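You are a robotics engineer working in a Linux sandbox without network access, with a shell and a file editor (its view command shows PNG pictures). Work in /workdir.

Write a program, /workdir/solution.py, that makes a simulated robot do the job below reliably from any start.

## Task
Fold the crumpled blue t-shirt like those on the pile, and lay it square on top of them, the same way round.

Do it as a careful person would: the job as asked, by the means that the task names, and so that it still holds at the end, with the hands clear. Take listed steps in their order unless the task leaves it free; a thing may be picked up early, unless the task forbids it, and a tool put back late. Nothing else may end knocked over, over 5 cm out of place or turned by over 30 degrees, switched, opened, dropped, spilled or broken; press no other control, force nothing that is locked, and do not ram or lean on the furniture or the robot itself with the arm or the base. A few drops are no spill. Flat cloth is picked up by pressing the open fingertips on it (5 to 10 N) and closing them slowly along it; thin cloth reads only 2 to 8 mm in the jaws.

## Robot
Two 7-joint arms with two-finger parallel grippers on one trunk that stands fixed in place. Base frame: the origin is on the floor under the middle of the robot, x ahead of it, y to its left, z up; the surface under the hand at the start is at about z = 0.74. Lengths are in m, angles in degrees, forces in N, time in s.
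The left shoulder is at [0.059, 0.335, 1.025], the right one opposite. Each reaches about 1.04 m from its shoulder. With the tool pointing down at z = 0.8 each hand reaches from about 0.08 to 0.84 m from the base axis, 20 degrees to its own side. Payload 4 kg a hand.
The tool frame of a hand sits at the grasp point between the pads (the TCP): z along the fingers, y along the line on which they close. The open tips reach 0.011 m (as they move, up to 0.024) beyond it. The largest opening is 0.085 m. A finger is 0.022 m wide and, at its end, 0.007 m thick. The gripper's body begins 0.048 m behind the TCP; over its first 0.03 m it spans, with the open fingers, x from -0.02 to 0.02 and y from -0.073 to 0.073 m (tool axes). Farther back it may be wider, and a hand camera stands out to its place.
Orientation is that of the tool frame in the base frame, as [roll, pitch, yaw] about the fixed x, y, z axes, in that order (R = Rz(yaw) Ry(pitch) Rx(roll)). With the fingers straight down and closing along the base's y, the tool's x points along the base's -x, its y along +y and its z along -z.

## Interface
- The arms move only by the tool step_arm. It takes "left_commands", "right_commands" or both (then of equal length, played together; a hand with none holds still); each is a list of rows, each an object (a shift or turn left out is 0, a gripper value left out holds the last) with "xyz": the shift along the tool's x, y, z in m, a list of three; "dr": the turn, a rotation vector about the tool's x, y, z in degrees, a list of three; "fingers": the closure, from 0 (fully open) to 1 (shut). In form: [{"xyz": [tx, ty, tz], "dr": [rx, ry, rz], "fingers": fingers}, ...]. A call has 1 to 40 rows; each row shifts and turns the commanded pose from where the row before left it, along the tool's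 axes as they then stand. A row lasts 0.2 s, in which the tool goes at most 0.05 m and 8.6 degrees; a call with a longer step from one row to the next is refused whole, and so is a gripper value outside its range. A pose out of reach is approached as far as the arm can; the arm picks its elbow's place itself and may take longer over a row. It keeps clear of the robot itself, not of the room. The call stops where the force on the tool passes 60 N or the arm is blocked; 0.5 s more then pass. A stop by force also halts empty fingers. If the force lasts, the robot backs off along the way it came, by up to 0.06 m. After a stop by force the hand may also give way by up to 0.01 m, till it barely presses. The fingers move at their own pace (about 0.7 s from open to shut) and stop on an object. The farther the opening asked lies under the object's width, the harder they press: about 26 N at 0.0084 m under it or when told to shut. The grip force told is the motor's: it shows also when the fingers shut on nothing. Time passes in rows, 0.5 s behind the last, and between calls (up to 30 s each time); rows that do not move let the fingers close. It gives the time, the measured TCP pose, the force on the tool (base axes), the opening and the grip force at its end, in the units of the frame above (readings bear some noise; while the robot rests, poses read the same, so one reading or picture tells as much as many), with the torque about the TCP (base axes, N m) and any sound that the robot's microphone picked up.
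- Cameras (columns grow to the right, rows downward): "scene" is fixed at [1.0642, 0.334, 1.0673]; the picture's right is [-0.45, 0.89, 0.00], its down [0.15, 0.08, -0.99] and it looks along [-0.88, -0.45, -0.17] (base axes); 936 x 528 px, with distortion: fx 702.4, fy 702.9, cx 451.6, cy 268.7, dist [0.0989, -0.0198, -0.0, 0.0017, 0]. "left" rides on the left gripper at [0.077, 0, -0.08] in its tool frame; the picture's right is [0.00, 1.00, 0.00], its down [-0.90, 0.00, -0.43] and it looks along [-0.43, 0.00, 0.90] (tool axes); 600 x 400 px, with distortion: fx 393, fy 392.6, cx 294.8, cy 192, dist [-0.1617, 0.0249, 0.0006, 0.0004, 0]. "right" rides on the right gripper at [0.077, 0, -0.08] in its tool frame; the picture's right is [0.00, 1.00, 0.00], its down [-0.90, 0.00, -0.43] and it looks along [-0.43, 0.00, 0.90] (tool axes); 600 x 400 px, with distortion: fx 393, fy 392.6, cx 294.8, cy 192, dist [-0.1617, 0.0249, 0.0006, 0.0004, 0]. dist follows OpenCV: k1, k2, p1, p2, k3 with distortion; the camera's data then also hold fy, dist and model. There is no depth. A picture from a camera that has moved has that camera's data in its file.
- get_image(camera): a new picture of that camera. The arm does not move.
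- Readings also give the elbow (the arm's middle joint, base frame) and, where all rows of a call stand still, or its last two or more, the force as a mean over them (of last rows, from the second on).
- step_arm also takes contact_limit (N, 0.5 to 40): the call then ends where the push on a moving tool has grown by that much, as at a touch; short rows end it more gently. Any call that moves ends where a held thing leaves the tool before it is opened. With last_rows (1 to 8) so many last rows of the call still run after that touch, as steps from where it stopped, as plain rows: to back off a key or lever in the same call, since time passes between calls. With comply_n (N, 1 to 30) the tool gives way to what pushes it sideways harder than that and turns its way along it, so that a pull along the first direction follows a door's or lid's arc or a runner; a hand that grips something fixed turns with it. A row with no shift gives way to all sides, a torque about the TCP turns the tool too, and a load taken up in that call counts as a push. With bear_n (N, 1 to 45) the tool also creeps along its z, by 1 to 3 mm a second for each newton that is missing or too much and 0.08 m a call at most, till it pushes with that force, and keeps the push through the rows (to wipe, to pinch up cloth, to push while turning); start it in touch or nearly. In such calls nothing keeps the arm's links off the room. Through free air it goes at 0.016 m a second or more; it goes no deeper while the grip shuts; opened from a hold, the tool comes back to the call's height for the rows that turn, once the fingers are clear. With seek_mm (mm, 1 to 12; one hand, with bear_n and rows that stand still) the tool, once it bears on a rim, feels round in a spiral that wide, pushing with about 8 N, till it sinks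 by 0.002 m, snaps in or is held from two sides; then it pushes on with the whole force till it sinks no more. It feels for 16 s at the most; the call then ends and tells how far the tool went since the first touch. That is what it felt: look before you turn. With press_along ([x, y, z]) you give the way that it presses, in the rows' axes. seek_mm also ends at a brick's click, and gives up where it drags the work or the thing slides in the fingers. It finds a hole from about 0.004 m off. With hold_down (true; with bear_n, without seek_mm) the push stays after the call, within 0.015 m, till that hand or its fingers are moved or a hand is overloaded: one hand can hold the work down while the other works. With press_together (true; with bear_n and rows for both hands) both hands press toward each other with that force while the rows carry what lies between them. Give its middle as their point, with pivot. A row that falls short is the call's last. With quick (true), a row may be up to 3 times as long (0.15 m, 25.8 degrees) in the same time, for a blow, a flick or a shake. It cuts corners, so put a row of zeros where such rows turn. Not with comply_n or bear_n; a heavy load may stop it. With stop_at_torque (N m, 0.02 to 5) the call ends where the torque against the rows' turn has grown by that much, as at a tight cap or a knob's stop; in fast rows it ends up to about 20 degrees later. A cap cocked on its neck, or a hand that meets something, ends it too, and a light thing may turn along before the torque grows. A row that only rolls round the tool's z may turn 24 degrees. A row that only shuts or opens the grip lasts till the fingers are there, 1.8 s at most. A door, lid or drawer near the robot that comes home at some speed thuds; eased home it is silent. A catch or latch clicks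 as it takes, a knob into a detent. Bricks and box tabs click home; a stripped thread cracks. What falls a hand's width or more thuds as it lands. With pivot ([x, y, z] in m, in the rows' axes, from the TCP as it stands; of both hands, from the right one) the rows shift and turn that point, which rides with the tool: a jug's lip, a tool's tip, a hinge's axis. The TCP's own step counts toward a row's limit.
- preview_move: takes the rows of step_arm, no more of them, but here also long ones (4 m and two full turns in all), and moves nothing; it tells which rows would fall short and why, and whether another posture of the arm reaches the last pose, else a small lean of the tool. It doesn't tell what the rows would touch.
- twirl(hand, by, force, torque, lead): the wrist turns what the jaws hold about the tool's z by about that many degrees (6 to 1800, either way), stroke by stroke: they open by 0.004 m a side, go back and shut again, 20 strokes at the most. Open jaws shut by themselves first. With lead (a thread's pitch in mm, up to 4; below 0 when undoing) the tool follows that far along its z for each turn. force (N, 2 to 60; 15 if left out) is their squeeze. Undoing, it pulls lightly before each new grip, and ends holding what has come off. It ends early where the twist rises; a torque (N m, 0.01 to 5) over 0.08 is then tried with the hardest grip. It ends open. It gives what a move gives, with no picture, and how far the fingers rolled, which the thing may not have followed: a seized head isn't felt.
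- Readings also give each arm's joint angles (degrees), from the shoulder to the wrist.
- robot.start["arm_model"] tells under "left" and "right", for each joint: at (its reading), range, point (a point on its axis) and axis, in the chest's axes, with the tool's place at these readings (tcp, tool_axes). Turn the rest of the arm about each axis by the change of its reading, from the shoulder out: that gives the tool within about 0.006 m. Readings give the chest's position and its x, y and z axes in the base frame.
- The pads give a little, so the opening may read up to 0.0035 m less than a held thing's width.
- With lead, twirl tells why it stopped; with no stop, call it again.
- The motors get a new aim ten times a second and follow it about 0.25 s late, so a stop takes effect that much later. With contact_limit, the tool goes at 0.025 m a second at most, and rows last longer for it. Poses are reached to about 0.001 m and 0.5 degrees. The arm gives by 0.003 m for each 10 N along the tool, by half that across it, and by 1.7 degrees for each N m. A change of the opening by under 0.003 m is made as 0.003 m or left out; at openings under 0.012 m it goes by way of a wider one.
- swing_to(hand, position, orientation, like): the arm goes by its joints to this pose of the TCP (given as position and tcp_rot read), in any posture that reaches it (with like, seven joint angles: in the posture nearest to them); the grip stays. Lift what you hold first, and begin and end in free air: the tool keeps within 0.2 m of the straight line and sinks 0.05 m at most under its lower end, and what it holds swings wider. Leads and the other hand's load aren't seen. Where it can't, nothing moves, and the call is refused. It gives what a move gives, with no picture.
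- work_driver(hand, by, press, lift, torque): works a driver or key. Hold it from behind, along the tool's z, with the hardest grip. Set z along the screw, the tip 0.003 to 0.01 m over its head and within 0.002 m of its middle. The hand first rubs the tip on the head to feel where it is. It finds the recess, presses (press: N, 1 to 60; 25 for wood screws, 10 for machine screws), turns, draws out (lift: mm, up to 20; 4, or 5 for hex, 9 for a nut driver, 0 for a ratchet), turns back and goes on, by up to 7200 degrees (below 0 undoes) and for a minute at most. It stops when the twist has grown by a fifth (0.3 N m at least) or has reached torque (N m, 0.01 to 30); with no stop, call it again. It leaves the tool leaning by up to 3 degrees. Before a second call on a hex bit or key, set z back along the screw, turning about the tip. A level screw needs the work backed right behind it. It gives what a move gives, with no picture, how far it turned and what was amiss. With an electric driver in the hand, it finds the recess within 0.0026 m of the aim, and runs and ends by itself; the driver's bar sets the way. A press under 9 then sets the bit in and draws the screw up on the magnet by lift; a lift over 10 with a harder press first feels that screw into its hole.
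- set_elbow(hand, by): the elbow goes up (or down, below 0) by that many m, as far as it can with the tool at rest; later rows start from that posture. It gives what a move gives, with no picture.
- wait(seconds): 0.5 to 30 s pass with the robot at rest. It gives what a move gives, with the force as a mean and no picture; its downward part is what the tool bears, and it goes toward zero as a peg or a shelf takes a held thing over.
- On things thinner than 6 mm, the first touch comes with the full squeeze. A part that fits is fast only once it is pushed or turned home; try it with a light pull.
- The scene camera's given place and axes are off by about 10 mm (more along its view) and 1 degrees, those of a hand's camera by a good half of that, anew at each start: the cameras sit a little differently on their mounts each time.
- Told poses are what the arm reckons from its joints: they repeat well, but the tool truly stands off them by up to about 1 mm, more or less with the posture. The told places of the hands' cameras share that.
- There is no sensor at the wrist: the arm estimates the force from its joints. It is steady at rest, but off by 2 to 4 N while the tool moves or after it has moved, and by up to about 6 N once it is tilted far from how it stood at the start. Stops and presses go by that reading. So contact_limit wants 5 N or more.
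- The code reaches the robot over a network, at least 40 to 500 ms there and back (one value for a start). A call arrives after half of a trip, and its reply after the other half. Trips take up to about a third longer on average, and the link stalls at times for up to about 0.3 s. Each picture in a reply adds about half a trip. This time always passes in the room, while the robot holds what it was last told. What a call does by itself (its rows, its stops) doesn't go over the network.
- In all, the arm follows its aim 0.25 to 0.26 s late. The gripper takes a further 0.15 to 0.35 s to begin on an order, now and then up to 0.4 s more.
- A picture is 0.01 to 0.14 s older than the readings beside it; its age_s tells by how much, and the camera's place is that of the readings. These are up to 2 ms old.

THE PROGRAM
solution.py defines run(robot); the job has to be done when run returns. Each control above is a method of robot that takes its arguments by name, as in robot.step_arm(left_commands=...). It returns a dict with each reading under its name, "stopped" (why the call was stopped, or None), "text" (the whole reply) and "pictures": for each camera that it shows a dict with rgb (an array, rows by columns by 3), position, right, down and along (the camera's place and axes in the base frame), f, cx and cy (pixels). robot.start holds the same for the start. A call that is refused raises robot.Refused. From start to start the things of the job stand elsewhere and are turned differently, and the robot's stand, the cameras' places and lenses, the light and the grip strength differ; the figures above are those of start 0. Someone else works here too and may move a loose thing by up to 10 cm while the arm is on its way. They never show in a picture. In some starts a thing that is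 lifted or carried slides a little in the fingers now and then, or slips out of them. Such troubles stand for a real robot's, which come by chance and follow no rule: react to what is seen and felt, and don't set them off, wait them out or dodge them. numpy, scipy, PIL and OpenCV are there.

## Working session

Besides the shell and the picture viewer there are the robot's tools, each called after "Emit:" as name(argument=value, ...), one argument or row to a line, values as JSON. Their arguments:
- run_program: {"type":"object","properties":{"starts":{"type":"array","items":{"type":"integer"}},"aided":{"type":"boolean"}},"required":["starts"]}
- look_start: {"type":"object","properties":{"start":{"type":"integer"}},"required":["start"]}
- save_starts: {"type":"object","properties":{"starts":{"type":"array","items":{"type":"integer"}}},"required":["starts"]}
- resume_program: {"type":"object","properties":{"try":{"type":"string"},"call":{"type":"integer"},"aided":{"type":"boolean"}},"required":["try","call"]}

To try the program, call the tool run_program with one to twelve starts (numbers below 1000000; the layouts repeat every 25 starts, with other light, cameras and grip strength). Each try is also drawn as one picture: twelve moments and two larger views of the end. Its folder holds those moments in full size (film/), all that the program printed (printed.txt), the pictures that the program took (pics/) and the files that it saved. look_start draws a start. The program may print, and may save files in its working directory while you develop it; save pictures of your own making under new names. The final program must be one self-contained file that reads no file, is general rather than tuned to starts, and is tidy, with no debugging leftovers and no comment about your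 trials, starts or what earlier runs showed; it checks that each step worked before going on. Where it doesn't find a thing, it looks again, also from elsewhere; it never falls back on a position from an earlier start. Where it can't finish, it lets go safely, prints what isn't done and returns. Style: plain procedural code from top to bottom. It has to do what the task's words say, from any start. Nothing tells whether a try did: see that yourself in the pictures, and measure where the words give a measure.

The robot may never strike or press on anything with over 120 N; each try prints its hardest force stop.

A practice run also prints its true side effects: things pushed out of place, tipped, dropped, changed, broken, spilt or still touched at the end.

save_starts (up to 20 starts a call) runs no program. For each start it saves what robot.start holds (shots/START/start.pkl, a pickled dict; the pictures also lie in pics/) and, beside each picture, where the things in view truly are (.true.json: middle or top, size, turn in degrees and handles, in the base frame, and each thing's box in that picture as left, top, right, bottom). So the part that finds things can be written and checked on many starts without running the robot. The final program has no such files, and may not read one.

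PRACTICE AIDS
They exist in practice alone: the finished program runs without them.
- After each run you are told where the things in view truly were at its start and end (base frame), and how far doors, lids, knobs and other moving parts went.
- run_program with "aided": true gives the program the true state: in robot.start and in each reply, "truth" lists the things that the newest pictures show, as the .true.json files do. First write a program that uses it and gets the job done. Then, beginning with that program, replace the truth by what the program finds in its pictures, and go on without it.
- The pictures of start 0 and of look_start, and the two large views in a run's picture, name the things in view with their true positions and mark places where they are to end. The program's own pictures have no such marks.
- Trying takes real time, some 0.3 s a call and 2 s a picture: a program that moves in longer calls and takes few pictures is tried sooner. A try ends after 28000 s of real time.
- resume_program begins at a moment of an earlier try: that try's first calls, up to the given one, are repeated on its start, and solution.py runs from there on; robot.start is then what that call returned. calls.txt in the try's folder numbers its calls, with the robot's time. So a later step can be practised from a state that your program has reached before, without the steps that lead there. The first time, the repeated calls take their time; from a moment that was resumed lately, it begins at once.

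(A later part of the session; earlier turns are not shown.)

```bash
cd /workdir && cat > dev/t_flip.py <<'E'
import re,sys,glob
for run in sys.argv[1:]:
  for f in sorted(glob.glob(f'runs/{run}_start*/log.txt')):
    last={}; ctx=''
    for l in open(f):
        if l.startswith('>'): ctx=l.strip()[:40]
        for m in re.finditer(r' ([lr]) p(\[[^\]]*\])(\[[^\]]*\]) F\[[^\]]*\] w[\d.]+ q\[([^\]]*)\]',l):
            h=m.group(1); q=[int(a) for a in m.group(4).split(',')]
            if h in last and (q[1]<0)!=(last[h][2][1]<0) :
                print(f.split('/')[1],ctx,l.split()[0],h,last[h],'->',m.group(2),m.group(3),q)
            last[h]=(m.group(2),m.group(3),q)
E
python3 dev/t_flip.py 022 023 024 025 | cut -c1-260
```

```text
024_start400 > lay_out t=102 call 31 0.640 0.665 0.47 #32 l ('[0.821, 0.343, 0.746]', '[1, 10, 0]', [-4, 73, -13, 31, 13, 66, -4]) -> [0.317, 0.302, 1.402] [-4, 36, -5] [-18, -18, -4, 57, -14, 106, 9]
024_start400 > lay_out t=102 call 31 0.640 0.665 0.47 #32 r ('[0.819, -0.071, 0.747]', '[19, 16, 6]', [12, 75, -27, 30, 29, 60, -8]) -> [0.287, -0.096, 1.403] [-4, 24, 24] [2, -9, -25, 48, -13, 106, -40]
024_start400 > lay_out t=102 call 31 0.640 0.665 0.47 #34 l ('[0.317, 0.33, 1.41]', '[-4, 37, -1]', [-18, -18, -2, 55, -11, 106, 13]) -> [0.976, 0.278, 0.753] [-4, 39, -2] [0, 78, -10, 32, 14, 31, -5]
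024_start400 > lay_out t=102 call 31 0.640 0.665 0.47 #34 r ('[0.284, -0.134, 1.409]', '[-4, 26, 24]', [2, -13, -14, 52, -18, 106, -31]) -> [0.946, -0.176, 0.755] [-4, 35, 6] [5, 77, -18, 32, 24, 36, -23]
024_start426 > slide_pile t=32 call 14 0.000 #15 l ('[0.445, 0.111, 1.34]', '[0, 29, -1]', [35, 8, -12, 44, 22, 104, -36]) -> [0.467, 0.462, 1.34] [0, 34, 0] [0, -1, 29, 58, -15, 92, 25]
024_start426 > pinch t=50 call 18 {left: ([0.424, 0.1 #19 l ('[0.467, 0.462, 1.34]', '[0, 34, 0]', [0, -1, 29, 58, -15, 92, 25]) -> [0.426, 0.197, 0.748] [-20, 0, 0] [20, 36, 1, 117, -1, 26, 1]
024_start426 > lay_out t=80 call 25 0.450 -0.490 0.76 #30 l ('[0.309, 0.722, 0.819]', '[1, 0, 0]', [-35, 37, 34, 100, -27, 49, 81]) -> [0.468, 0.461, 1.34] [0, 34, 0] [-5, -1, 24, 58, -15, 92, 25]
024_start426 > pinch t=103 call 32 {left: ([0.735, 0. #33 l ('[0.468, 0.461, 1.34]', '[0, 34, 0]', [-5, -1, 24, 58, -15, 92, 25]) -> [0.735, 0.579, 0.751] [0, 2, 1] [-14, 72, 23, 32, -23, 75, 27]
024_start426 > lay_out t=117 call 34 0.640 0.665 0.47 #35 l ('[0.735, 0.579, 0.744]', '[0, 3, 1]', [-14, 72, 23, 34, -23, 73, 28]) -> [0.304, 0.57, 1.407] [-16, 24, 24] [-11, -8, 22, 47, 8, 105, 54]
024_start426 > lay_out t=117 call 34 0.640 0.665 0.47 #37 l ('[0.311, 0.593, 1.409]', '[-16, 24, 24]', [-12, -4, 27, 44, 4, 106, 59]) -> [0.948, 0.405, 0.759] [-16, 33, 3] [0, 76, 18, 30, -23, 41, 29]
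024_start426 > lay_out t=117 call 34 0.640 0.665 0.47 #39 l ('[0.948, 0.407, 0.819]', '[-16, 33, 3]', [-1, 72, 19, 28, -22, 47, 28]) -> [0.468, 0.459, 1.338] [0, 34, 0] [-2, -2, 26, 59, -14, 91, 24]
024_start426 > pinch t=138 call 41 {left: ([0.942, 0. #42 l ('[0.468, 0.459, 1.338]', '[0, 34, 0]', [-2, -2, 26, 59, -14, 91, 24]) -> [0.944, 0.385, 0.755] [3, 32, 2] [0, 76, 19, 31, -25, 42, 9]
024_start426 > lay_out t=152 call 43 0.640 0.665 0.47 #44 l ('[0.946, 0.384, 0.749]', '[3, 33, 2]', [0, 76, 19, 31, -25, 40, 10]) -> [0.306, 0.563, 1.411] [-16, 24, 23] [-9, -7, 22, 45, 9, 107, 54]
024_start426 > lay_out t=152 call 43 0.640 0.665 0.47 #46 l ('[0.31, 0.582, 1.411]', '[-16, 24, 24]', [-10, -6, 25, 45, 7, 105, 57]) -> [0.944, 0.391, 0.76] [-16, 32, 2] [0, 76, 18, 30, -22, 43, 28]
024_start426 > lay_out t=152 call 43 0.640 0.665 0.47 #48 l ('[0.943, 0.393, 0.819]', '[-16, 32, 2]', [0, 72, 18, 28, -21, 48, 27]) -> [0.467, 0.46, 1.339] [0, 34, 0] [0, -2, 27, 59, -14, 91, 24]
024_start426 > pinch t=174 call 50 {left: ([0.937, 0. #51 l ('[0.467, 0.46, 1.339]', '[0, 34, 0]', [0, -2, 27, 59, -14, 91, 24]) -> [0.939, 0.395, 0.757] [4, 31, 2] [0, 76, 20, 31, -25, 43, 9]
024_start426 > lay_out t=187 call 52 0.640 0.665 0.47 #53 l ('[0.94, 0.399, 0.749]', '[4, 31, 3]', [0, 76, 20, 30, -25, 43, 9]) -> [0.303, 0.561, 1.403] [-16, 25, 23] [-9, -9, 21, 49, 9, 105, 53]
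024_start426 > lay_out t=187 call 52 0.640 0.665 0.47 #55 l ('[0.306, 0.574, 1.406]', '[-16, 25, 23]', [-9, -7, 25, 46, 7, 106, 56]) -> [0.941, 0.384, 0.757] [-16, 31, 2] [0, 76, 18, 30, -22, 43, 27]
024_start426 > lay_out t=187 call 52 0.640 0.665 0.47 #57 l ('[0.94, 0.386, 0.819]', '[-16, 32, 2]', [0, 71, 18, 29, -21, 48, 26]) -> [0.468, 0.463, 1.339] [0, 34, 0] [-3, -1, 26, 59, -15, 92, 25]
024_start426 > pinch t=209 call 59 {left: ([0.446, 0. #60 l ('[0.468, 0.463, 1.339]', '[0, 34, 0]', [-3, -1, 26, 59, -15, 92, 25]) -> [0.448, 0.574, 0.75] [0, 0, 0] [-16, 42, 23, 104, -26, 37, 56]
024_start445 > pinch t=45 call 18 {left: ([0.325, -0. #21 l ('[0.333, -0.376, 0.746]', '[-69, 4, -8]', [64, 73, -21, 32, 22, 66, -6]) -> [0.4, 0.27, 1.125] [-20, 19, 0] [12, -10, -1, 100, 4, 71, 5]
024_start445 > pinch t=45 call 18 {left: ([0.325, -0. #22 r ('[0.422, -0.79, 1.1]', '[0, 1, -1]', [-48, 41, 14, 32, -10, 106, 55]) -> [0.452, -0.239, 1.18] [0, 30, 0] [-9, -9, -24, 93, 4, 66, -16]
024_start445 > pinch t=64 call 23 {right: ([0.385, -0 #24 r ('[0.452, -0.239, 1.18]', '[0, 30, 0]', [-9, -9, -24, 93, 4, 66, -16]) -> [0.388, -0.189, 0.749] [10, 0, 0] [8, 36, -19, 123, 28, 24, -40]
024_start445 > lay_out t=72 call 25 0.450 -0.490 0.76 #26 l ('[0.4, 0.27, 1.125]', '[-20, 19, 0]', [12, -10, -1, 100, 4, 71, 5]) -> [0.752, 0.205, 1.222] [0, 32, -6] [11, 34, 2, 31, -1, 81, -9]
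024_start455 > lay_out t=102 call 31 0.640 0.665 0.47 #32 l ('[0.857, 0.211, 0.747]', '[-9, 18, -3]', [3, 74, -19, 32, 21, 57, -6]) -> [0.326, 0.203, 1.405] [0, 31, -16] [-8, -13, -12, 52, -16, 107, -14]
024_start455 > lay_out t=102 call 31 0.640 0.665 0.47 #32 r ('[0.842, -0.202, 0.746]', '[9, 16, 3]', [6, 72, -10, 33, 11, 58, -3]) -> [0.325, -0.204, 1.406] [0, 31, 16] [4, -13, -6, 52, -10, 106, -17]
024_start455 > lay_out t=102 call 31 0.640 0.665 0.47 #34 l ('[0.323, 0.223, 1.409]', '[0, 33, -15]', [-8, -14, -8, 53, -16, 107, -10]) -> [0.984, 0.215, 0.753] [0, 42, -6] [3, 79, -15, 31, 22, 28, -16]
024_start455 > lay_out t=102 call 31 0.640 0.665 0.47 #34 r ('[0.323, -0.223, 1.409]', '[0, 33, 15]', [2, -14, -4, 53, -11, 106, -13]) -> [0.983, -0.218, 0.754] [0, 42, 6] [4, 78, -7, 32, 10, 27, -10]
024_start485 > survey t=0 call 0 #9 l ('[0.464, 0.481, 1.34]', '[0, 28, 0]', [-15, 5, 19, 48, -18, 103, 27]) -> [0.395, 0.358, 1.339] [0, 28, 0] [-4, -9, 3, 61, -2, 99, 6]
024_start485 > slide_pile t=26 call 11 -0.250 #15 l ('[0.406, 0.359, 1.341]', '[0, 28, 0]', [-4, -7, 3, 60, -2, 99, 6]) -> [0.434, 0.234, 0.886] [90, 0, -20] [-4, 21, -1, 113, -26, 49, -69]
024_start485 > slide_pile t=26 call 11 -0.250 #20 l ('[0.405, 0.11, 1.339]', '[0, 29, -1]', [50, 3, 1, 51, 21, 103, -39]) -> [0.429, 0.459, 1.34] [0, 34, 0] [41, -14, 49, 63, 5, 91, 11]
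024_start485 > pinch t=62 call 23 {left: ([0.392, 0.4 #24 l ('[0.429, 0.459, 1.34]', '[0, 34, 0]', [41, -14, 49, 63, 5, 91, 11]) -> [0.389, 0.446, 0.749] [-20, 0, 0] [8, 38, 38, 125, -47, 31, 86]
024_start485 > pinch t=62 call 23 {left: ([0.392, 0.4 #26 l ('[0.392, 0.449, 0.745]', '[-20, 0, 0]', [7, 39, 37, 125, -48, 30, 87]) -> [0.4, 0.667, 1.125] [-20, 20, -1] [72, -32, 92, 77, 23, 81, 46]
024_start485 > pinch t=147 call 46 {left: ([0.707, 0. #47 l ('[0.432, 0.461, 1.34]', '[0, 34, 0]', [38, -11, 50, 62, 1, 92, 14]) -> [0.709, 0.616, 0.749] [0, 1, 0] [-12, 76, 52, 32, -51, 83, 38]
024_start485 > lay_out t=160 call 48 0.640 0.665 0.47 #49 l ('[0.708, 0.614, 0.743]', '[0, 1, 0]', [-11, 75, 52, 34, -51, 81, 39]) -> [0.267, 0.568, 1.406] [-16, 22, 26] [22, -15, 29, 51, 32, 111, 43]
024_start485 > lay_out t=160 call 48 0.640 0.665 0.47 #51 l ('[0.273, 0.59, 1.409]', '[-16, 22, 26]', [24, -14, 37, 48, 29, 109, 48]) -> [0.906, 0.396, 0.758] [-16, 25, 2] [5, 76, 45, 33, -52, 55, 36]
024_start485 > lay_out t=160 call 48 0.640 0.665 0.47 #53 l ('[0.905, 0.398, 0.819]', '[-16, 25, 2]', [5, 72, 48, 30, -52, 61, 35]) -> [0.43, 0.459, 1.34] [0, 34, 0] [42, -14, 50, 63, 5, 91, 11]
024_start485 > pinch t=182 call 55 {left: ([0.426, 0. #62 l ('[0.363, 0.342, 0.822]', '[-15, 0, 0]', [134, -27, 127, 130, 37, 37, -19]) -> [0.434, 0.445, 1.34] [0, 34, 0] [84, 11, 141, 64, -35, 101, 41]
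024_start485 > pinch t=221 call 72 {left: ([0.894, 0. #73 l ('[0.43, 0.459, 1.34]', '[0, 34, 0]', [83, 10, 140, 63, -35, 101, 42]) -> [0.894, 0.324, 0.754] [-1, 23, -1] [168, -77, 136, 33, 48, 55, -12]
024_start485 > pinch t=263 call 85 {left: ([0.879, 0. #86 l ('[0.43, 0.457, 1.338]', '[0, 34, 0]', [49, -16, 50, 64, 11, 91, 7]) -> [0.879, 0.272, 0.756] [-4, 21, -2] [15, 76, 50, 34, -55, 61, 16]
024_start485 > slide_pile t=283 call 89 -0.261 #90 r ('[0.281, 0.268, 0.827]', '[30, 30, 17]', [91, 44, 12, 92, 40, 29, -86]) -> [0.406, -0.204, 1.339] [0, 26, 0] [56, -2, 22, 54, 15, 104, -26]
024_start485 > slide_pile t=283 call 89 -0.261 #93 l ('[0.406, 0.099, 1.342]', '[0, 30, -2]', [43, 4, -7, 49, 23, 104, -41]) -> [0.429, 0.459, 1.341] [0, 34, 0] [32, -11, 45, 63, 0, 91, 15]
024_start485 > slide_pile t=283 call 89 -0.261 #93 r ('[0.406, -0.204, 1.339]', '[0, 26, 0]', [56, -2, 22, 54, 15, 104, -26]) -> [0.432, 0.1, 1.266] [0, 34, 0] [73, 26, 16, 37, 21, 97, -53]
024_start485 > pinch t=292 call 95 {left: ([0.581, 0. #96 l ('[0.429, 0.459, 1.341]', '[0, 34, 0]', [32, -11, 45, 63, 0, 91, 15]) -> [0.581, 0.372, 0.75] [76, 0, 0] [17, 52, 39, 91, -39, 51, -39]
024_start485 > pinch t=292 call 95 {left: ([0.581, 0. #98 l ('[0.582, 0.373, 0.75]', '[76, 0, 0]', [17, 52, 39, 90, -39, 51, -40]) -> [0.327, 0.436, 1.186] [76, 0, 0] [39, -7, 53, 80, 5, 103, -61]
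024_start485 > pinch t=292 call 95 {left: ([0.581, 0. #99 l ('[0.327, 0.436, 1.186]', '[76, 0, 0]', [39, -7, 53, 80, 5, 103, -61]) -> [0.625, -0.092, 1.192] [90, 24, -18] [49, 38, 43, 33, -33, 85, -116]
024_start485 > pinch t=292 call 95 {left: ([0.581, 0. #102 r ('[0.281, -0.313, 0.873]', '[-90, -5, -1]', [30, 6, 29, 133, -4, 46, -88]) -> [0.407, -0.2, 1.339] [0, 26, 0] [50, -1, 16, 54, 15, 105, -26]
024_start485 > let_go t=329 call 104 #105 r ('[0.407, -0.2, 1.339]', '[0, 26, 0]', [50, -1, 16, 54, 15, 105, -26]) -> [0.407, -0.2, 1.392] [0, 26, 0] [56, 5, 33, 33, 7, 117, -18]
024_start485 > slide_pile t=334 call 105 0.000 #106 r ('[0.407, -0.2, 1.392]', '[0, 26, 0]', [56, 5, 33, 33, 7, 117, -18]) -> [0.406, -0.202, 1.34] [0, 26, 0] [62, -2, 27, 54, 16, 105, -27]
024_start485 > slide_pile t=334 call 105 0.000 #109 r ('[0.406, -0.202, 1.34]', '[0, 26, 0]', [62, -2, 27, 54, 16, 105, -27]) -> [0.477, -0.272, 1.34] [0, 26, 0] [47, 3, 41, 49, 0, 102, -6]
024_start485 > slide_pile t=334 call 105 0.000 #112 l ('[0.477, 0.027, 1.304]', '[0, 28, 0]', [69, 20, 44, 38, 0, 101, -30]) -> [0.336, 0.168, 1.339] [0, 31, -2] [99, -12, 26, 64, 36, 109, -54]
024_start485 > slide_pile t=334 call 105 0.000 #112 r ('[0.477, -0.272, 1.34]', '[0, 26, 0]', [47, 3, 41, 49, 0, 102, -6]) -> [0.336, -0.132, 1.341] [0, 31, 4] [70, -6, 8, 61, 26, 104, -49]
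024_start485 > slide_pile t=334 call 105 0.000 #115 l ('[0.336, 0.168, 1.339]', '[0, 31, -2]', [99, -12, 26, 64, 36, 109, -54]) -> [0.477, 0.17, 1.341] [0, 28, 0] [73, 10, 61, 46, -2, 101, -15]
024_start485 > slide_pile t=334 call 105 0.000 #115 r ('[0.336, -0.132, 1.341]', '[0, 31, 4]', [70, -6, 8, 61, 26, 104, -49]) -> [0.477, -0.132, 1.338] [0, 27, 1] [51, 11, 24, 41, 7, 104, -24]
024_start485 > slide_pile t=334 call 105 0.000 #118 r ('[0.477, -0.132, 1.338]', '[0, 27, 1]', [51, 11, 24, 41, 7, 104, -24]) -> [0.336, -0.27, 1.34] [0, 26, 0] [59, -15, 16, 63, 23, 108, -30]
024_start487 > pinch t=48 call 18 {left: ([0.318, -0. #21 l ('[0.319, -0.212, 0.746]', '[-20, 0, 0]', [57, 56, -14, 70, 15, 54, -54]) -> [0.401, 0.291, 1.124] [-20, 20, 0] [14, -11, 4, 101, 4, 70, 8]
024_start487 > pinch t=48 call 18 {left: ([0.318, -0. #22 r ('[0.422, -0.627, 1.099]', '[0, 0, 0]', [-32, 21, 12, 66, -4, 93, 43]) -> [0.452, -0.221, 1.178] [0, 30, 0] [-2, -8, -22, 93, 7, 66, -22]
024_start487 > pinch t=68 call 23 {right: ([0.348, -0 #24 r ('[0.452, -0.221, 1.178]', '[0, 30, 0]', [-2, -8, -22, 93, 7, 66, -22]) -> [0.349, -0.198, 0.749] [10, 0, 0] [12, 33, -15, 130, 26, 18, -40]
024_start487 > lay_out t=76 call 25 0.450 -0.490 0.76 #26 l ('[0.401, 0.291, 1.124]', '[-20, 20, 0]', [14, -11, 4, 101, 4, 70, 8]) -> [0.75, 0.261, 1.219] [0, 31, -3] [8, 33, 8, 32, -6, 82, -3]
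024_start487 > lay_out t=108 call 34 0.640 0.665 0.47 #35 l ('[0.699, 0.22, 0.746]', '[0, 1, -1]', [4, 61, -12, 57, 11, 60, -15]) -> [0.244, 0.201, 1.408] [0, 31, -23] [3, -22, 0, 58, -21, 109, -17]
024_start487 > lay_out t=108 call 34 0.640 0.665 0.47 #35 r ('[0.714, -0.19, 0.746]', '[0, 1, 0]', [0, 69, -36, 48, 35, 70, -28]) -> [0.245, -0.2, 1.406] [0, 31, 23] [-19, -23, -2, 59, -34, 114, -6]
024_start487 > lay_out t=108 call 34 0.640 0.665 0.47 #37 l ('[0.242, 0.23, 1.409]', '[0, 32, -19]', [3, -23, 1, 57, -18, 111, -13]) -> [0.904, 0.223, 0.759] [0, 26, -3] [4, 74, -9, 31, 11, 48, -10]
024_start487 > lay_out t=108 call 34 0.640 0.665 0.47 #37 r ('[0.241, -0.227, 1.409]', '[0, 32, 19]', [-14, -23, 0, 57, -28, 115, -4]) -> [0.907, -0.219, 0.76] [0, 26, 4] [1, 76, -25, 30, 29, 50, -16]
024_start487 > lay_out t=141 call 43 0.640 0.665 0.47 #44 l ('[0.918, 0.207, 0.75]', '[-9, 29, -5]', [4, 75, -11, 32, 13, 43, -3]) -> [0.248, 0.194, 1.409] [0, 31, -22] [6, -22, -2, 57, -18, 108, -20]
024_start487 > lay_out t=141 call 43 0.640 0.665 0.47 #44 r ('[0.912, -0.203, 0.75]', '[8, 28, 5]', [2, 76, -26, 32, 30, 46, -10]) -> [0.246, -0.198, 1.406] [0, 31, 22] [-11, -23, -3, 59, -29, 111, -10]
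024_start487 > lay_out t=141 call 43 0.640 0.665 0.47 #46 l ('[0.243, 0.215, 1.41]', '[0, 32, -22]', [7, -23, 0, 58, -17, 109, -17]) -> [0.903, 0.208, 0.756] [0, 26, -4] [6, 74, -8, 32, 9, 47, -11]
024_start487 > lay_out t=141 call 43 0.640 0.665 0.47 #46 r ('[0.243, -0.216, 1.408]', '[0, 31, 21]', [-10, -23, 0, 57, -28, 113, -8]) -> [0.902, -0.205, 0.755] [0, 26, 4] [2, 75, -24, 32, 28, 48, -17]
024_start487 > lay_out t=173 call 52 0.640 0.665 0.47 #53 l ('[0.908, 0.202, 0.75]', '[-9, 27, -4]', [6, 75, -9, 32, 10, 45, -3]) -> [0.245, 0.191, 1.409] [0, 30, -23] [9, -21, -2, 57, -17, 108, -22]
024_start487 > lay_out t=173 call 52 0.640 0.665 0.47 #53 r ('[0.912, -0.194, 0.75]', '[9, 28, 5]', [3, 76, -24, 32, 28, 46, -9]) -> [0.246, -0.191, 1.408] [0, 29, 24] [-10, -21, -3, 57, -29, 112, -13]
024_start487 > lay_out t=173 call 52 0.640 0.665 0.47 #55 l ('[0.243, 0.211, 1.41]', '[0, 31, -22]', [10, -22, 1, 57, -16, 109, -19]) -> [0.901, 0.205, 0.755] [0, 26, -4] [6, 73, -7, 33, 8, 47, -10]
024_start487 > lay_out t=173 call 52 0.640 0.665 0.47 #55 r ('[0.242, -0.211, 1.409]', '[0, 30, 22]', [-9, -22, 0, 57, -28, 113, -9]) -> [0.901, -0.209, 0.755] [0, 26, 4] [2, 75, -24, 32, 28, 49, -17]
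024_start515 > lay_out t=105 call 31 0.640 0.665 0.47 #32 l ('[0.846, 0.227, 0.747]', '[-8, 15, -1]', [2, 74, -21, 31, 23, 61, -7]) -> [0.325, 0.202, 1.406] [0, 30, -18] [-17, -13, -13, 52, -23, 108, -10]
024_start515 > lay_out t=105 call 31 0.640 0.665 0.47 #32 r ('[0.88, -0.16, 0.748]', '[12, 23, 5]', [8, 75, -13, 30, 15, 51, -4]) -> [0.322, -0.187, 1.403] [0, 31, 16] [3, -13, -10, 52, -10, 105, -20]
024_start515 > lay_out t=105 call 31 0.640 0.665 0.47 #34 l ('[0.322, 0.216, 1.408]', '[0, 32, -17]', [-16, -15, -10, 53, -22, 108, -7]) -> [0.984, 0.207, 0.757] [0, 42, -6] [2, 80, -23, 30, 33, 29, -20]
024_start515 > lay_out t=105 call 31 0.640 0.665 0.47 #34 r ('[0.321, -0.208, 1.406]', '[0, 31, 16]', [3, -14, -5, 53, -12, 106, -16]) -> [0.985, -0.208, 0.758] [0, 42, 6] [5, 78, -7, 31, 10, 27, -12]
024_start517 > slide_pile t=34 call 14 0.000 #15 l ('[0.444, 0.01, 1.307]', '[0, 29, -1]', [49, 17, -8, 39, 27, 104, -46]) -> [0.47, 0.366, 1.34] [0, 34, 0] [15, -5, 19, 62, 0, 89, 4]
024_start517 > pinch t=54 call 18 {left: ([0.363, 0.0 #19 l ('[0.47, 0.366, 1.34]', '[0, 34, 0]', [15, -5, 19, 62, 0, 89, 4]) -> [0.364, 0.093, 0.749] [-20, 0, 0] [35, 36, -3, 118, 4, 25, -22]
< truncated lines 78-470 >
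...20, 31, -22, 55, 7]
025_start683 > slide_pile t=249 call 84 0.000 #85 r ('[0.338, 0.143, 0.833]', '[28, 27, 9]', [53, 39, -29, 105, 69, 45, -101]) -> [0.407, -0.341, 1.34] [0, 26, 0] [1, -6, 4, 57, 0, 102, 2]
025_start683 > slide_pile t=249 call 84 0.000 #88 l ('[0.408, -0.042, 1.29]', '[0, 29, -1]', [61, 19, -2, 40, 26, 103, -53]) -> [0.421, 0.372, 1.34] [0, 34, 0] [40, -15, 29, 68, 12, 91, -4]
025_start683 > slide_pile t=249 call 84 0.000 #88 r ('[0.407, -0.341, 1.34]', '[0, 26, 0]', [1, -6, 4, 57, 0, 102, 2]) -> [0.424, 0.073, 1.29] [-1, 34, 0] [53, 25, -32, 36, 50, 106, -61]
025_start683 > pinch t=257 call 90 {left: ([0.568, 0. #91 l ('[0.421, 0.372, 1.34]', '[0, 34, 0]', [40, -15, 29, 68, 12, 91, -4]) -> [0.567, 0.311, 0.749] [85, 0, 0] [21, 49, 33, 94, -34, 47, -58]
025_start683 > pinch t=257 call 90 {left: ([0.568, 0. #93 l ('[0.565, 0.312, 0.75]', '[85, 0, 0]', [21, 49, 33, 94, -34, 47, -58]) -> [0.309, 0.332, 1.195] [85, 2, 0] [50, -13, 35, 83, 8, 104, -97]
025_start683 > pinch t=257 call 90 {left: ([0.568, 0. #94 l ('[0.309, 0.332, 1.195]', '[85, 2, 0]', [50, -13, 35, 83, 8, 104, -97]) -> [0.629, -0.231, 1.201] [91, 31, -31] [53, 40, 29, 33, -25, 65, -127]
025_start683 > slide_pile t=300 call 100 0.000 #101 l ('[0.45, 0.334, 1.078]', '[0, 0, 0]', [3, 10, 5, 84, -1, 84, 2]) -> [0.422, 0.373, 1.34] [0, 34, 0] [1, -10, 9, 66, -3, 91, 7]
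025_start683 > pinch t=307 call 104 {left: ([0.542, 0 #105 l ('[0.422, 0.373, 1.34]', '[0, 34, 0]', [1, -10, 9, 66, -3, 91, 7]) -> [0.546, 0.416, 0.75] [-20, 0, 0] [-5, 44, 7, 96, -8, 39, 37]
025_start683 > pinch t=307 call 104 {left: ([0.542, 0 #107 l ('[0.546, 0.415, 0.747]', '[-21, 0, 0]', [-5, 44, 7, 96, -8, 38, 38]) -> [0.4, 0.547, 1.125] [-20, 20, 0] [-7, -1, 35, 92, -13, 74, 65]
025_start683 > lay_out t=333 call 111 0.520 -0.520 0. #112 l ('[0.4, 0.547, 1.125]', '[-20, 20, 0]', [-7, -1, 35, 92, -13, 74, 65]) -> [0.782, 0.445, 1.292] [0, 44, 7] [3, 32, 40, 32, -32, 75, 18]
025_start683 > lay_out t=333 call 111 0.520 -0.520 0. #116 l ('[0.262, 0.585, 0.817]', '[1, 0, 0]', [-22, 25, 38, 126, -27, 36, 80]) -> [0.423, 0.372, 1.34] [0, 34, 0] [7, -11, 13, 66, -1, 90, 6]
025_start683 > pinch t=356 call 118 {left: ([0.268, 0 #119 l ('[0.423, 0.372, 1.34]', '[0, 34, 0]', [7, -11, 13, 66, -1, 90, 6]) -> [0.269, 0.603, 0.751] [0, 0, 0] [-30, 36, 31, 126, -41, 27, 94]
025_start683 > lay_out t=366 call 120 0.520 -0.520 0. #125 l ('[0.261, 0.594, 0.818]', '[1, 0, 0]', [-21, 26, 42, 126, -29, 37, 83]) -> [0.424, 0.374, 1.34] [0, 34, 0] [9, -11, 14, 66, 0, 90, 5]
025_start683 > pinch t=383 call 127 {left: ([0.72, 0. #128 l ('[0.424, 0.374, 1.34]', '[0, 34, 0]', [9, -11, 14, 66, 0, 90, 5]) -> [0.72, 0.474, 0.748] [0, 0, 0] [-6, 66, 19, 46, -18, 69, 20]
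025_start683 > lay_out t=395 call 129 0.640 0.665 0.4 #130 l ('[0.722, 0.472, 0.744]', '[0, 1, 0]', [-6, 66, 18, 47, -18, 68, 20]) -> [0.232, 0.452, 1.406] [-8, 31, 22] [0, -24, 1, 59, 22, 110, 23]
025_start683 > lay_out t=395 call 129 0.640 0.665 0.4 #132 l ('[0.235, 0.476, 1.409]', '[-9, 31, 23]', [1, -23, 4, 58, 23, 109, 27]) -> [0.89, 0.383, 0.757] [-8, 22, 2] [0, 73, 17, 31, -18, 54, 17]
025_start683 > lay_out t=395 call 129 0.640 0.665 0.4 #134 l ('[0.89, 0.386, 0.817]', '[-8, 22, 2]', [0, 70, 17, 27, -18, 61, 16]) -> [0.422, 0.375, 1.339] [0, 34, 0] [10, -12, 15, 67, 0, 89, 5]
025_start683 > pinch t=416 call 136 {left: ([0.391, 0 #137 l ('[0.422, 0.375, 1.339]', '[0, 34, 0]', [10, -12, 15, 67, 0, 89, 5]) -> [0.388, 0.476, 0.749] [-7, 0, 0] [-9, 35, 19, 123, -27, 25, 57]
025_start683 > pinch t=416 call 136 {left: ([0.391, 0 #143 l ('[0.364, 0.263, 0.82]', '[-6, 0, 0]', [35, 21, 29, 128, -19, 33, 15]) -> [0.433, 0.361, 1.34] [0, 34, 0] [31, -12, 25, 66, 7, 90, -1]
025_start683 > pinch t=450 call 153 {left: ([0.863, 0 #154 l ('[0.422, 0.374, 1.34]', '[0, 34, 0]', [30, -13, 26, 67, 7, 90, 0]) -> [0.861, 0.37, 0.752] [3, 17, 1] [4, 73, 30, 33, -32, 60, 10]
025_start683 > pinch t=470 call 158 {right: ([0.819,  #164 l ('[0.646, 0.51, 0.948]', '[0, 0, 0]', [-5, 47, 31, 51, -22, 86, 29]) -> [0.422, 0.373, 1.339] [0, 34, 0] [18, -12, 19, 67, 3, 90, 2]
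025_start683 > pinch t=494 call 166 {left: ([0.88, 0. #167 l ('[0.422, 0.373, 1.339]', '[0, 34, 0]', [18, -12, 19, 67, 3, 90, 2]) -> [0.881, 0.267, 0.755] [-5, 21, -2] [8, 73, 16, 32, -19, 54, 6]
025_start683 > slide_pile t=511 call 170 0.000 #171 r ('[0.348, 0.15, 0.831]', '[28, 28, 10]', [67, 36, -7, 104, 55, 33, -90]) -> [0.409, -0.34, 1.34] [0, 26, 0] [25, -7, 21, 58, 4, 102, -1]
025_start683 > slide_pile t=511 call 170 0.000 #174 l ('[0.407, -0.042, 1.29]', '[0, 29, -1]', [56, 19, -13, 40, 31, 105, -55]) -> [0.422, 0.373, 1.339] [0, 34, 0] [30, -13, 25, 67, 7, 90, -1]
025_start683 > slide_pile t=511 call 170 0.000 #174 r ('[0.409, -0.34, 1.34]', '[0, 26, 0]', [25, -7, 21, 58, 4, 102, -1]) -> [0.422, 0.073, 1.292] [0, 34, 0] [62, 23, -9, 37, 36, 103, -56]
025_start683 > pinch t=520 call 176 {left: ([0.555, 0 #177 l ('[0.422, 0.373, 1.339]', '[0, 34, 0]', [30, -13, 25, 67, 7, 90, -1]) -> [0.554, 0.304, 0.749] [85, 0, 0] [19, 46, 26, 97, -27, 42, -65]
025_start683 > pinch t=520 call 176 {left: ([0.555, 0 #179 l ('[0.553, 0.304, 0.749]', '[85, 0, 0]', [19, 46, 25, 96, -27, 43, -64]) -> [0.296, 0.322, 1.195] [85, 2, 0] [40, -13, 26, 85, 6, 104, -98]
025_start683 > pinch t=520 call 176 {left: ([0.555, 0 #180 l ('[0.296, 0.322, 1.195]', '[85, 2, 0]', [40, -13, 26, 85, 6, 104, -98]) -> [0.63, -0.232, 1.204] [91, 31, -31] [49, 40, 19, 32, -17, 64, -130]
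025_start683 > check_on_pile t=546 call 182 #183 r ('[0.282, -0.44, 0.879]', '[-89, -1, 0]', [-9, 5, 18, 132, -2, 43, -59]) -> [0.409, -0.343, 1.339] [0, 26, 0] [11, -6, 11, 57, 0, 102, 1]
025_start683 > let_go t=550 call 185 #189 r ('[0.409, -0.343, 1.339]', '[0, 26, 0]', [11, -6, 11, 57, 0, 102, 1]) -> [0.45, -0.336, 1.078] [0, 0, 0] [4, 10, 6, 85, -1, 84, 2]
025_start683 > slide_pile t=583 call 195 0.000 #196 l ('[0.451, 0.823, 1.187]', '[0, 30, 0]', [-59, 36, 20, 33, -41, 99, 63]) -> [0.423, 0.374, 1.34] [0, 34, 0] [-23, -10, -5, 66, -10, 91, 14]
025_start683 > pinch t=591 call 199 {left: ([0.403, 0 #200 l ('[0.423, 0.374, 1.34]', '[0, 34, 0]', [-23, -10, -5, 66, -10, 91, 14]) -> [0.404, 0.122, 0.75] [-20, 0, 0] [13, 40, -25, 114, 31, 32, -40]
025_start683 > lay_out t=616 call 206 0.520 -0.520 0. #211 l ('[0.263, 0.629, 0.818]', '[0, 0, 0]', [-57, 25, -1, 119, 0, 34, 54]) -> [0.423, 0.372, 1.339] [0, 34, 0] [-46, -11, -20, 65, -17, 92, 19]
025_start683 > pinch t=644 call 214 {left: ([0.265, - #217 l ('[0.268, -0.113, 0.746]', '[-20, 0, 0]', [-92, -51, -137, 96, -43, 49, -7]) -> [0.402, 0.548, 1.122] [-20, 20, 0] [-115, 14, -89, 90, 5, 72, 48]
025_start683 > pinch t=722 call 237 {left: ([0.712, 0 #238 l ('[0.422, 0.372, 1.34]', '[0, 34, 0]', [-144, 12, -145, 65, 6, 90, 2]) -> [0.712, 0.489, 0.749] [0, 0, 0] [-174, -83, -90, 46, -85, 94, 41]
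025_start683 > let_go t=736 call 240 #244 l ('[0.711, 0.486, 0.812]', '[-1, 0, 0]', [-175, -78, -88, 43, -82, 98, 40]) -> [0.45, 0.335, 1.078] [0, 0, 0] [2, 10, 4, 85, 0, 84, 1]
025_start689 > slide_pile t=25 call 11 -0.250 #20 l ('[0.457, -0.04, 1.273]', '[0, 28, 0]', [49, 24, -16, 36, 32, 103, -51]) -> [0.471, 0.33, 1.34] [0, 34, 0] [9, -5, 7, 62, 1, 89, 0]
025_start689 > pinch t=62 call 23 {left: ([0.458, 0.2 #24 l ('[0.471, 0.33, 1.34]', '[0, 34, 0]', [9, -5, 7, 62, 1, 89, 0]) -> [0.46, 0.216, 0.75] [-20, 0, 0] [15, 38, 0, 112, 0, 29, 3]
025_start689 > lay_out t=91 call 30 0.520 -0.520 0.76 #35 l ('[0.312, 0.586, 0.819]', '[0, 0, 0]', [-28, 25, 22, 120, -15, 36, 61]) -> [0.471, 0.332, 1.34] [0, 34, 0] [-2, -5, -1, 61, 0, 89, 0]
025_start689 > pinch t=120 call 38 {left: ([0.317, -0 #39 l ('[0.471, 0.332, 1.34]', '[0, 34, 0]', [-2, -5, -1, 61, 0, 89, 0]) -> [0.318, -0.151, 0.749] [-20, 0, 0] [46, 53, -28, 83, 29, 50, -63]
025_start689 > lay_out t=148 call 45 0.520 -0.520 0.7 #50 l ('[0.311, 0.585, 0.82]', '[0, 0, 0]', [-52, 24, -8, 119, 6, 35, 39]) -> [0.473, 0.333, 1.34] [0, 34, 0] [-40, -4, -32, 60, -6, 89, 5]
025_start689 > pinch t=176 call 53 {left: ([0.311, -0 #54 l ('[0.473, 0.333, 1.34]', '[0, 34, 0]', [-40, -4, -32, 60, -6, 89, 5]) -> [0.311, -0.143, 0.75] [-20, 0, 0] [36, 59, -48, 85, 49, 58, -78]
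025_start689 > lay_out t=243 call 69 0.640 0.665 0.47 #70 l ('[0.802, 0.435, 0.746]', '[8, 7, 1]', [-17, 77, -47, 30, 48, 74, -12]) -> [0.266, 0.4, 1.403] [-4, 38, 12] [-68, -24, 0, 61, -32, 112, 51]
025_start689 > lay_out t=243 call 69 0.640 0.665 0.47 #71 r ('[0.241, 0.003, 1.404]', '[-4, 16, 29]', [-12, 0, -68, 42, -3, 104, -62]) -> [0.235, -0.031, 1.41] [-4, 17, 30] [-15, -9, -43, 45, -24, 108, -48]
025_start689 > lay_out t=243 call 69 0.640 0.665 0.47 #72 l ('[0.268, 0.429, 1.411]', '[-4, 35, 16]', [-69, -22, -2, 57, -28, 111, 52]) -> [0.933, 0.373, 0.758] [-4, 29, 1] [-10, 79, -40, 27, 46, 50, -6]
025_start689 > lay_out t=243 call 69 0.640 0.665 0.47 #72 r ('[0.235, -0.031, 1.41]', '[-4, 17, 30]', [-15, -9, -43, 45, -24, 108, -48]) -> [0.896, -0.071, 0.754] [-4, 29, 9] [8, 79, -42, 31, 50, 47, -37]
025_start689 > lay_out t=243 call 69 0.640 0.665 0.47 #74 l ('[0.933, 0.379, 0.821]', '[-4, 30, 1]', [-10, 75, -40, 27, 44, 54, -4]) -> [0.473, 0.33, 1.342] [0, 34, 0] [-68, -6, -53, 60, -13, 90, 10]
025_start689 > pinch t=266 call 76 {left: ([0.414, 0. #77 l ('[0.473, 0.33, 1.342]', '[0, 34, 0]', [-68, -6, -53, 60, -13, 90, 10]) -> [0.414, 0.442, 0.749] [-3, 0, 0] [-39, 39, -30, 119, 39, 30, -17]
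025_start689 > pinch t=266 call 76 {left: ([0.414, 0. #83 l ('[0.4, 0.198, 0.823]', '[-3, 0, 0]', [-5, 30, -37, 117, 27, 40, -45]) -> [0.47, 0.318, 1.339] [0, 34, 0] [-50, -6, -41, 61, -8, 89, 5]
025_start689 > pinch t=306 call 93 {left: ([0.894, 0. #94 l ('[0.472, 0.331, 1.341]', '[0, 34, 0]', [-50, -5, -39, 61, -9, 89, 6]) -> [0.895, 0.346, 0.757] [1, 23, 0] [-7, 76, -30, 30, 34, 54, -10]
025_start689 > pinch t=327 call 98 {right: ([0.878, - #104 l ('[0.667, 0.48, 0.95]', '[0, 0, 0]', [-25, 51, -34, 45, 26, 88, 1]) -> [0.471, 0.334, 1.34] [0, 34, 0] [-51, -6, -39, 61, -9, 89, 7]
025_start689 > pinch t=350 call 106 {left: ([0.918, 0 #107 l ('[0.471, 0.334, 1.34]', '[0, 34, 0]', [-51, -6, -39, 61, -9, 89, 7]) -> [0.919, 0.241, 0.759] [-6, 28, -3] [-1, 77, -35, 30, 40, 49, -11]
025_start689 > slide_pile t=373 call 110 -0.253 #114 l ('[0.457, -0.042, 1.269]', '[0, 28, 0]', [38, 28, -48, 36, 52, 108, -58]) -> [0.472, 0.332, 1.339] [0, 34, 0] [-32, -5, -25, 61, -6, 89, 4]
025_start689 > pinch t=382 call 116 {left: ([0.596, 0 #117 l ('[0.472, 0.332, 1.339]', '[0, 34, 0]', [-32, -5, -25, 61, -6, 89, 4]) -> [0.598, 0.274, 0.749] [88, 0, 0] [-3, 50, -16, 85, 17, 46, -106]
025_start689 > pinch t=382 call 116 {left: ([0.596, 0 #119 l ('[0.598, 0.272, 0.75]', '[88, 0, 0]', [-3, 50, -15, 85, 16, 46, -106]) -> [0.335, 0.28, 1.195] [88, 0, 0] [-12, -3, -20, 77, 0, 104, -96]
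025_start689 > pinch t=382 call 116 {left: ([0.596, 0 #120 l ('[0.335, 0.28, 1.195]', '[88, 0, 0]', [-12, -3, -20, 77, 0, 104, -96]) -> [0.678, -0.238, 1.205] [91, 36, -34] [35, 44, -27, 30, 25, 57, -141]
025_start689 > slide_pile t=427 call 126 -0.250 #127 l ('[0.45, 0.335, 1.078]', '[0, 0, 0]', [2, 10, 4, 84, 0, 84, 1]) -> [0.471, 0.332, 1.34] [0, 34, 0] [3, -5, 3, 62, 0, 89, 0]
025_start689 > pinch t=435 call 130 {left: ([0.583, 0 #131 l ('[0.471, 0.332, 1.34]', '[0, 34, 0]', [3, -5, 3, 62, 0, 89, 0]) -> [0.585, 0.34, 0.749] [-20, 0, 0] [0, 47, 2, 89, -2, 43, 23]
025_start689 > lay_out t=464 call 137 0.520 -0.520 0. #142 l ('[0.31, 0.567, 0.818]', '[1, 0, 0]', [-25, 24, 24, 123, -17, 35, 61]) -> [0.473, 0.329, 1.339] [0, 34, 0] [1, -4, 0, 61, 0, 89, 0]
025_start689 > pinch t=488 call 144 {left: ([0.307, 0 #145 l ('[0.473, 0.329, 1.339]', '[0, 34, 0]', [1, -4, 0, 61, 0, 89, 0]) -> [0.31, 0.588, 0.749] [0, 0, 0] [-33, 35, 17, 123, -25, 24, 71]
025_start689 > lay_out t=501 call 146 0.520 -0.520 0. #151 l ('[0.308, 0.574, 0.82]', '[1, 0, 0]', [-27, 24, 22, 122, -15, 36, 59]) -> [0.473, 0.331, 1.339] [0, 34, 0] [-1, -4, 0, 61, 0, 89, 1]
025_start689 > pinch t=521 call 153 {left: ([0.77, 0. #154 l ('[0.473, 0.331, 1.339]', '[0, 34, 0]', [-1, -4, 0, 61, 0, 89, 1]) -> [0.772, 0.418, 0.753] [0, 2, 0] [-6, 71, 3, 31, -3, 74, 8]
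025_start689 > lay_out t=531 call 155 0.640 0.665 0.4 #156 l ('[0.773, 0.417, 0.745]', '[0, 3, 0]', [-6, 71, 2, 34, -3, 71, 8]) -> [0.271, 0.388, 1.405] [-4, 37, 10] [-8, -24, 0, 60, 4, 105, 15]
025_start689 > lay_out t=531 call 155 0.640 0.665 0.4 #157 r ('[0.243, 0.014, 1.405]', '[-4, 16, 29]', [20, 2, -45, 39, 3, 105, -67]) -> [0.238, -0.01, 1.407] [-4, 16, 30] [13, -3, -38, 43, -7, 105, -60]
025_start689 > lay_out t=531 call 155 0.640 0.665 0.4 #158 l ('[0.27, 0.411, 1.408]', '[-4, 36, 12]', [-7, -23, 3, 58, 5, 106, 18]) -> [0.932, 0.361, 0.758] [-4, 29, 1] [-1, 75, 3, 29, -3, 46, 7]
025_start689 > lay_out t=531 call 155 0.640 0.665 0.4 #158 r ('[0.238, -0.01, 1.407]', '[-4, 16, 30]', [13, -3, -38, 43, -7, 105, -60]) -> [0.9, -0.05, 0.756] [-4, 31, 10] [12, 77, -26, 31, 33, 42, -34]
025_start689 > lay_out t=531 call 155 0.640 0.665 0.4 #160 l ('[0.931, 0.364, 0.82]', '[-4, 29, 1]', [-1, 71, 3, 27, -3, 52, 6]) -> [0.471, 0.332, 1.34] [0, 34, 0] [0, -5, 1, 62, 0, 89, 0]
025_start689 > pinch t=552 call 162 {left: ([0.432, 0 #163 l ('[0.471, 0.332, 1.34]', '[0, 34, 0]', [0, -5, 1, 62, 0, 89, 0]) -> [0.434, 0.452, 0.749] [-4, 0, 0] [-13, 36, 7, 116, -9, 27, 31]
025_start689 > pinch t=552 call 162 {left: ([0.432, 0 #169 l ('[0.415, 0.23, 0.822]', '[-4, 0, 0]', [23, 25, 10, 118, -6, 36, -4]) -> [0.482, 0.334, 1.34] [0, 34, 0] [10, -4, 10, 61, 1, 88, 0]
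025_start689 > pinch t=591 call 179 {left: ([0.905, 0 #180 l ('[0.472, 0.332, 1.341]', '[0, 34, 0]', [10, -5, 9, 62, 1, 89, 0]) -> [0.906, 0.354, 0.753] [2, 24, 1] [0, 74, 9, 31, -11, 50, 3]
025_start689 > pinch t=610 call 184 {right: ([0.889,  #190 l ('[0.687, 0.49, 0.95]', '[0, 0, 0]', [-12, 52, 8, 38, -7, 89, 17]) -> [0.473, 0.33, 1.341] [0, 34, 0] [1, -4, 1, 61, 0, 89, 0]
025_start689 > pinch t=634 call 192 {left: ([0.929, 0 #193 l ('[0.473, 0.33, 1.341]', '[0, 34, 0]', [1, -4, 1, 61, 0, 89, 0]) -> [0.932, 0.252, 0.759] [-6, 30, -3] [4, 74, 0, 31, 0, 43, 0]
025_start689 > slide_pile t=656 call 196 -0.253 #200 l ('[0.46, -0.045, 1.267]', '[0, 28, 0]', [49, 25, -16, 35, 32, 104, -51]) -> [0.473, 0.33, 1.34] [0, 34, 0] [9, -5, 8, 62, 1, 88, 0]
025_start689 > pinch t=664 call 202 {left: ([0.619, 0 #203 l ('[0.473, 0.33, 1.34]', '[0, 34, 0]', [9, -5, 8, 62, 1, 88, 0]) -> [0.621, 0.282, 0.751] [87, 0, 0] [11, 51, 12, 80, -13, 49, -81]
025_start689 > pinch t=664 call 202 {left: ([0.619, 0 #205 l ('[0.621, 0.282, 0.75]', '[87, 0, 0]', [11, 51, 12, 80, -13, 49, -81]) -> [0.357, 0.295, 1.195] [86, 1, 0] [22, -1, 15, 76, 0, 104, -93]
025_start689 > pinch t=664 call 202 {left: ([0.619, 0 #206 l ('[0.357, 0.295, 1.195]', '[86, 1, 0]', [22, -1, 15, 76, 0, 104, -93]) -> [0.68, -0.238, 1.203] [91, 36, -34] [44, 42, 7, 32, -8, 55, -130]
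```

```bash
cd /workdir && cat > dev/t_flip.py <<'E'
import re,sys,glob
for run in sys.argv[1:]:
  for f in sorted(glob.glob(f'runs/{run}_start*/log.txt')):
    last={}; ctx=''; out=[]
    for l in open(f):
        if l.startswith('>'): ctx=l.split()[1]
        for m in re.finditer(r' ([lr]) p(\[[^\]]*\])(\[[^\]]*\]) F\[[^\]]*\] w[\d.]+ q\[([^\]]*)\]',l):
            h=m.group(1); q=[int(a) for a in m.group(4).split(',')]
            if h in last and abs(q[2])>90 and abs(last[h][2][2])<=90:
                out.append(f"{ctx} {l.split()[0]} {h} {last[h][0]} {last[h][2][:3]} -> {m.group(2)} {q[:3]}")
            last[h]=(m.group(2),m.group(3),q)
    if out: print(f.split('/')[1]); [print('    ',o) for o in out[:3]]
E
python3 dev/t_flip.py 023 024 025 | cut -c1-200
```

```text
024_start485
     pinch #26 l [0.392, 0.449, 0.745] [7, 39, 37] -> [0.4, 0.667, 1.125] [72, -32, 92]
     pinch #38 l [0.43, 0.459, 1.341] [39, -13, 48] -> [0.28, 0.703, 0.748] [87, -50, 132]
     pinch #56 l [0.43, 0.459, 1.34] [42, -14, 50] -> [0.423, 0.572, 0.749] [115, -48, 137]
025_start601
     lay_out #169 r [0.311, -0.218, 0.816] [-16, 26, -51] -> [0.481, -0.066, 1.339] [-101, -21, -106]
     pinch #181 l [0.48, 0.233, 1.34] [-92, -19, -65] -> [0.797, 0.29, 0.751] [-167, -78, -118]
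025_start609
     pinch #129 l [0.266, -0.043, 0.746] [32, 49, -44] -> [0.404, 0.541, 1.122] [-100, 41, -115]
     lay_out #138 l [0.264, 0.528, 0.817] [-94, 42, -74] -> [0.422, 0.363, 1.34] [-119, 16, -138]
025_start612
     pinch #135 l [0.459, 0.15, 1.34] [-79, -15, -82] -> [0.255, -0.32, 0.751] [-96, -69, -139]
     pinch #155 r [0.45, -0.22, 1.179] [-74, -30, -52] -> [0.4, -0.16, 0.749] [-116, -53, -117]
     lay_out #157 l [0.397, 0.291, 1.122] [-76, -26, -48] -> [0.78, 0.238, 1.29] [-156, -39, -104]
025_start620
     pinch #140 r [0.453, -0.42, 1.178] [-87, -14, -46] -> [0.427, -0.237, 0.75] [-132, -48, -124]
     let_go #144 r [0.783, -0.47, 1.288] [-175, -43, -86] -> [0.553, -0.487, 0.8] [-162, -69, -95]
     pinch #191 r [0.473, -0.352, 1.34] [-109, -19, -55] -> [0.613, -0.234, 0.749] [-140, -71, -107]
025_start635
     lay_out #31 l [0.403, 0.641, 1.125] [71, -33, 84] -> [0.783, 0.568, 1.289] [141, -40, 113]
     pinch #38 l [0.424, 0.464, 1.34] [50, -17, 51] -> [0.719, 0.55, 0.749] [147, -74, 133]
025_start643
     pinch #110 l [0.471, 0.161, 1.339] [-85, -12, -90] -> [0.302, -0.382, 0.75] [-101, -74, -139]
     lay_out #121 r [0.31, -0.29, 0.82] [-26, 23, -45] -> [0.47, -0.139, 1.339] [-87, -14, -93]
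     pinch #124 l [0.469, 0.159, 1.34] [-91, -25, -65] -> [0.767, 0.182, 0.752] [-158, -79, -113]
025_start683
     pinch #215 l [0.423, 0.372, 1.339] [-46, -11, -20] -> [0.265, -0.115, 0.75] [-91, -51, -137]
     lay_out #226 l [0.262, 0.628, 0.818] [-94, 38, -56] -> [0.421, 0.372, 1.34] [-144, 12, -146]
     lay_out #235 l [0.258, 0.601, 0.819] [-92, 34, -54] -> [0.422, 0.372, 1.34] [-144, 12, -145]
025_start689
     lay_out #65 l [0.312, 0.553, 0.819] [-78, 32, -50] -> [0.474, 0.335, 1.34] [-128, 4, -131]
```

```bash
cd /workdir && cat dev/crop.py; ls runs/025_start619/o_*spread* | tr '\n' ' '; python3 dev/crop.py dev/m.png 5 0.75 0.15 1.15 -0.65 0.45 $(ls runs/025_start619/o_*spread* | sed -n '2,4p;9,15p')
```

```text
import sys, cv2, numpy as np
# crop.py out cols scale x0 x1 y0 y1 files... (x,y in base frame; 'a' = auto around blue)
out, cols, sc = sys.argv[1], int(sys.argv[2]), float(sys.argv[3])
x0,x1,y0,y1 = map(float, sys.argv[4:8])
ims=[]
for f in sys.argv[8:]:
    dy=0
    if '@' in f: f,dy=f.split('@'); dy=float(dy)
    im=cv2.imread(f)
    r0,r1=int((1.2-x1)/.002),int((1.2-x0)/.002); c0,c1=int((1.25-y1-dy)/.002),int((1.25-y0-dy)/.002)
    im=cv2.copyMakeBorder(im,300,300,300,300,cv2.BORDER_CONSTANT)[r0+300:r0+300+int((x1-x0)/.002),c0+300:c0+300+int((y1-y0)/.002)]
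    im=cv2.resize(im,None,fx=sc,fy=sc,interpolation=cv2.INTER_CUBIC)
    im=np.clip(im.astype(float)*1.35,0,255).astype(np.uint8)
    cv2.putText(im,f.replace('runs/','').replace('start','').replace('.png','')[:34],(3,13),0,0.42,(255,255,255),1)
    ims.append(im)
while len(ims)%cols: ims.append(np.zeros_like(ims[0]))
cv2.imwrite(out,np.vstack([np.hstack(ims[i:i+cols]) for i in range(0,len(ims),cols)]))
runs/025_start619/o_014_spread_shirt.png runs/025_start619/o_029_spread_shirt.png runs/025_start619/o_044_spread_shirt.png runs/025_start619/o_059_spread_shirt.png runs/025_start619/o_068_spread_shirt.png runs/025_start619/o_077_spread_shirt.png runs/025_start619/o_154_spread_shirt.png runs/025_start619/o_169_spread_shirt.png runs/025_start619/o_184_spread_shirt.png runs/025_start619/o_199_spread_shirt.png runs/025_start619/o_214_spread_shirt.png runs/025_start619/o_223_spread_shirt.png runs/025_start619/o_238_spread_shirt.png runs/025_start619/o_253_spread_shirt.png runs/025_start619/o_262_spread_shirt.png runs/025_start619/o_277_spread_shirt.png 
```

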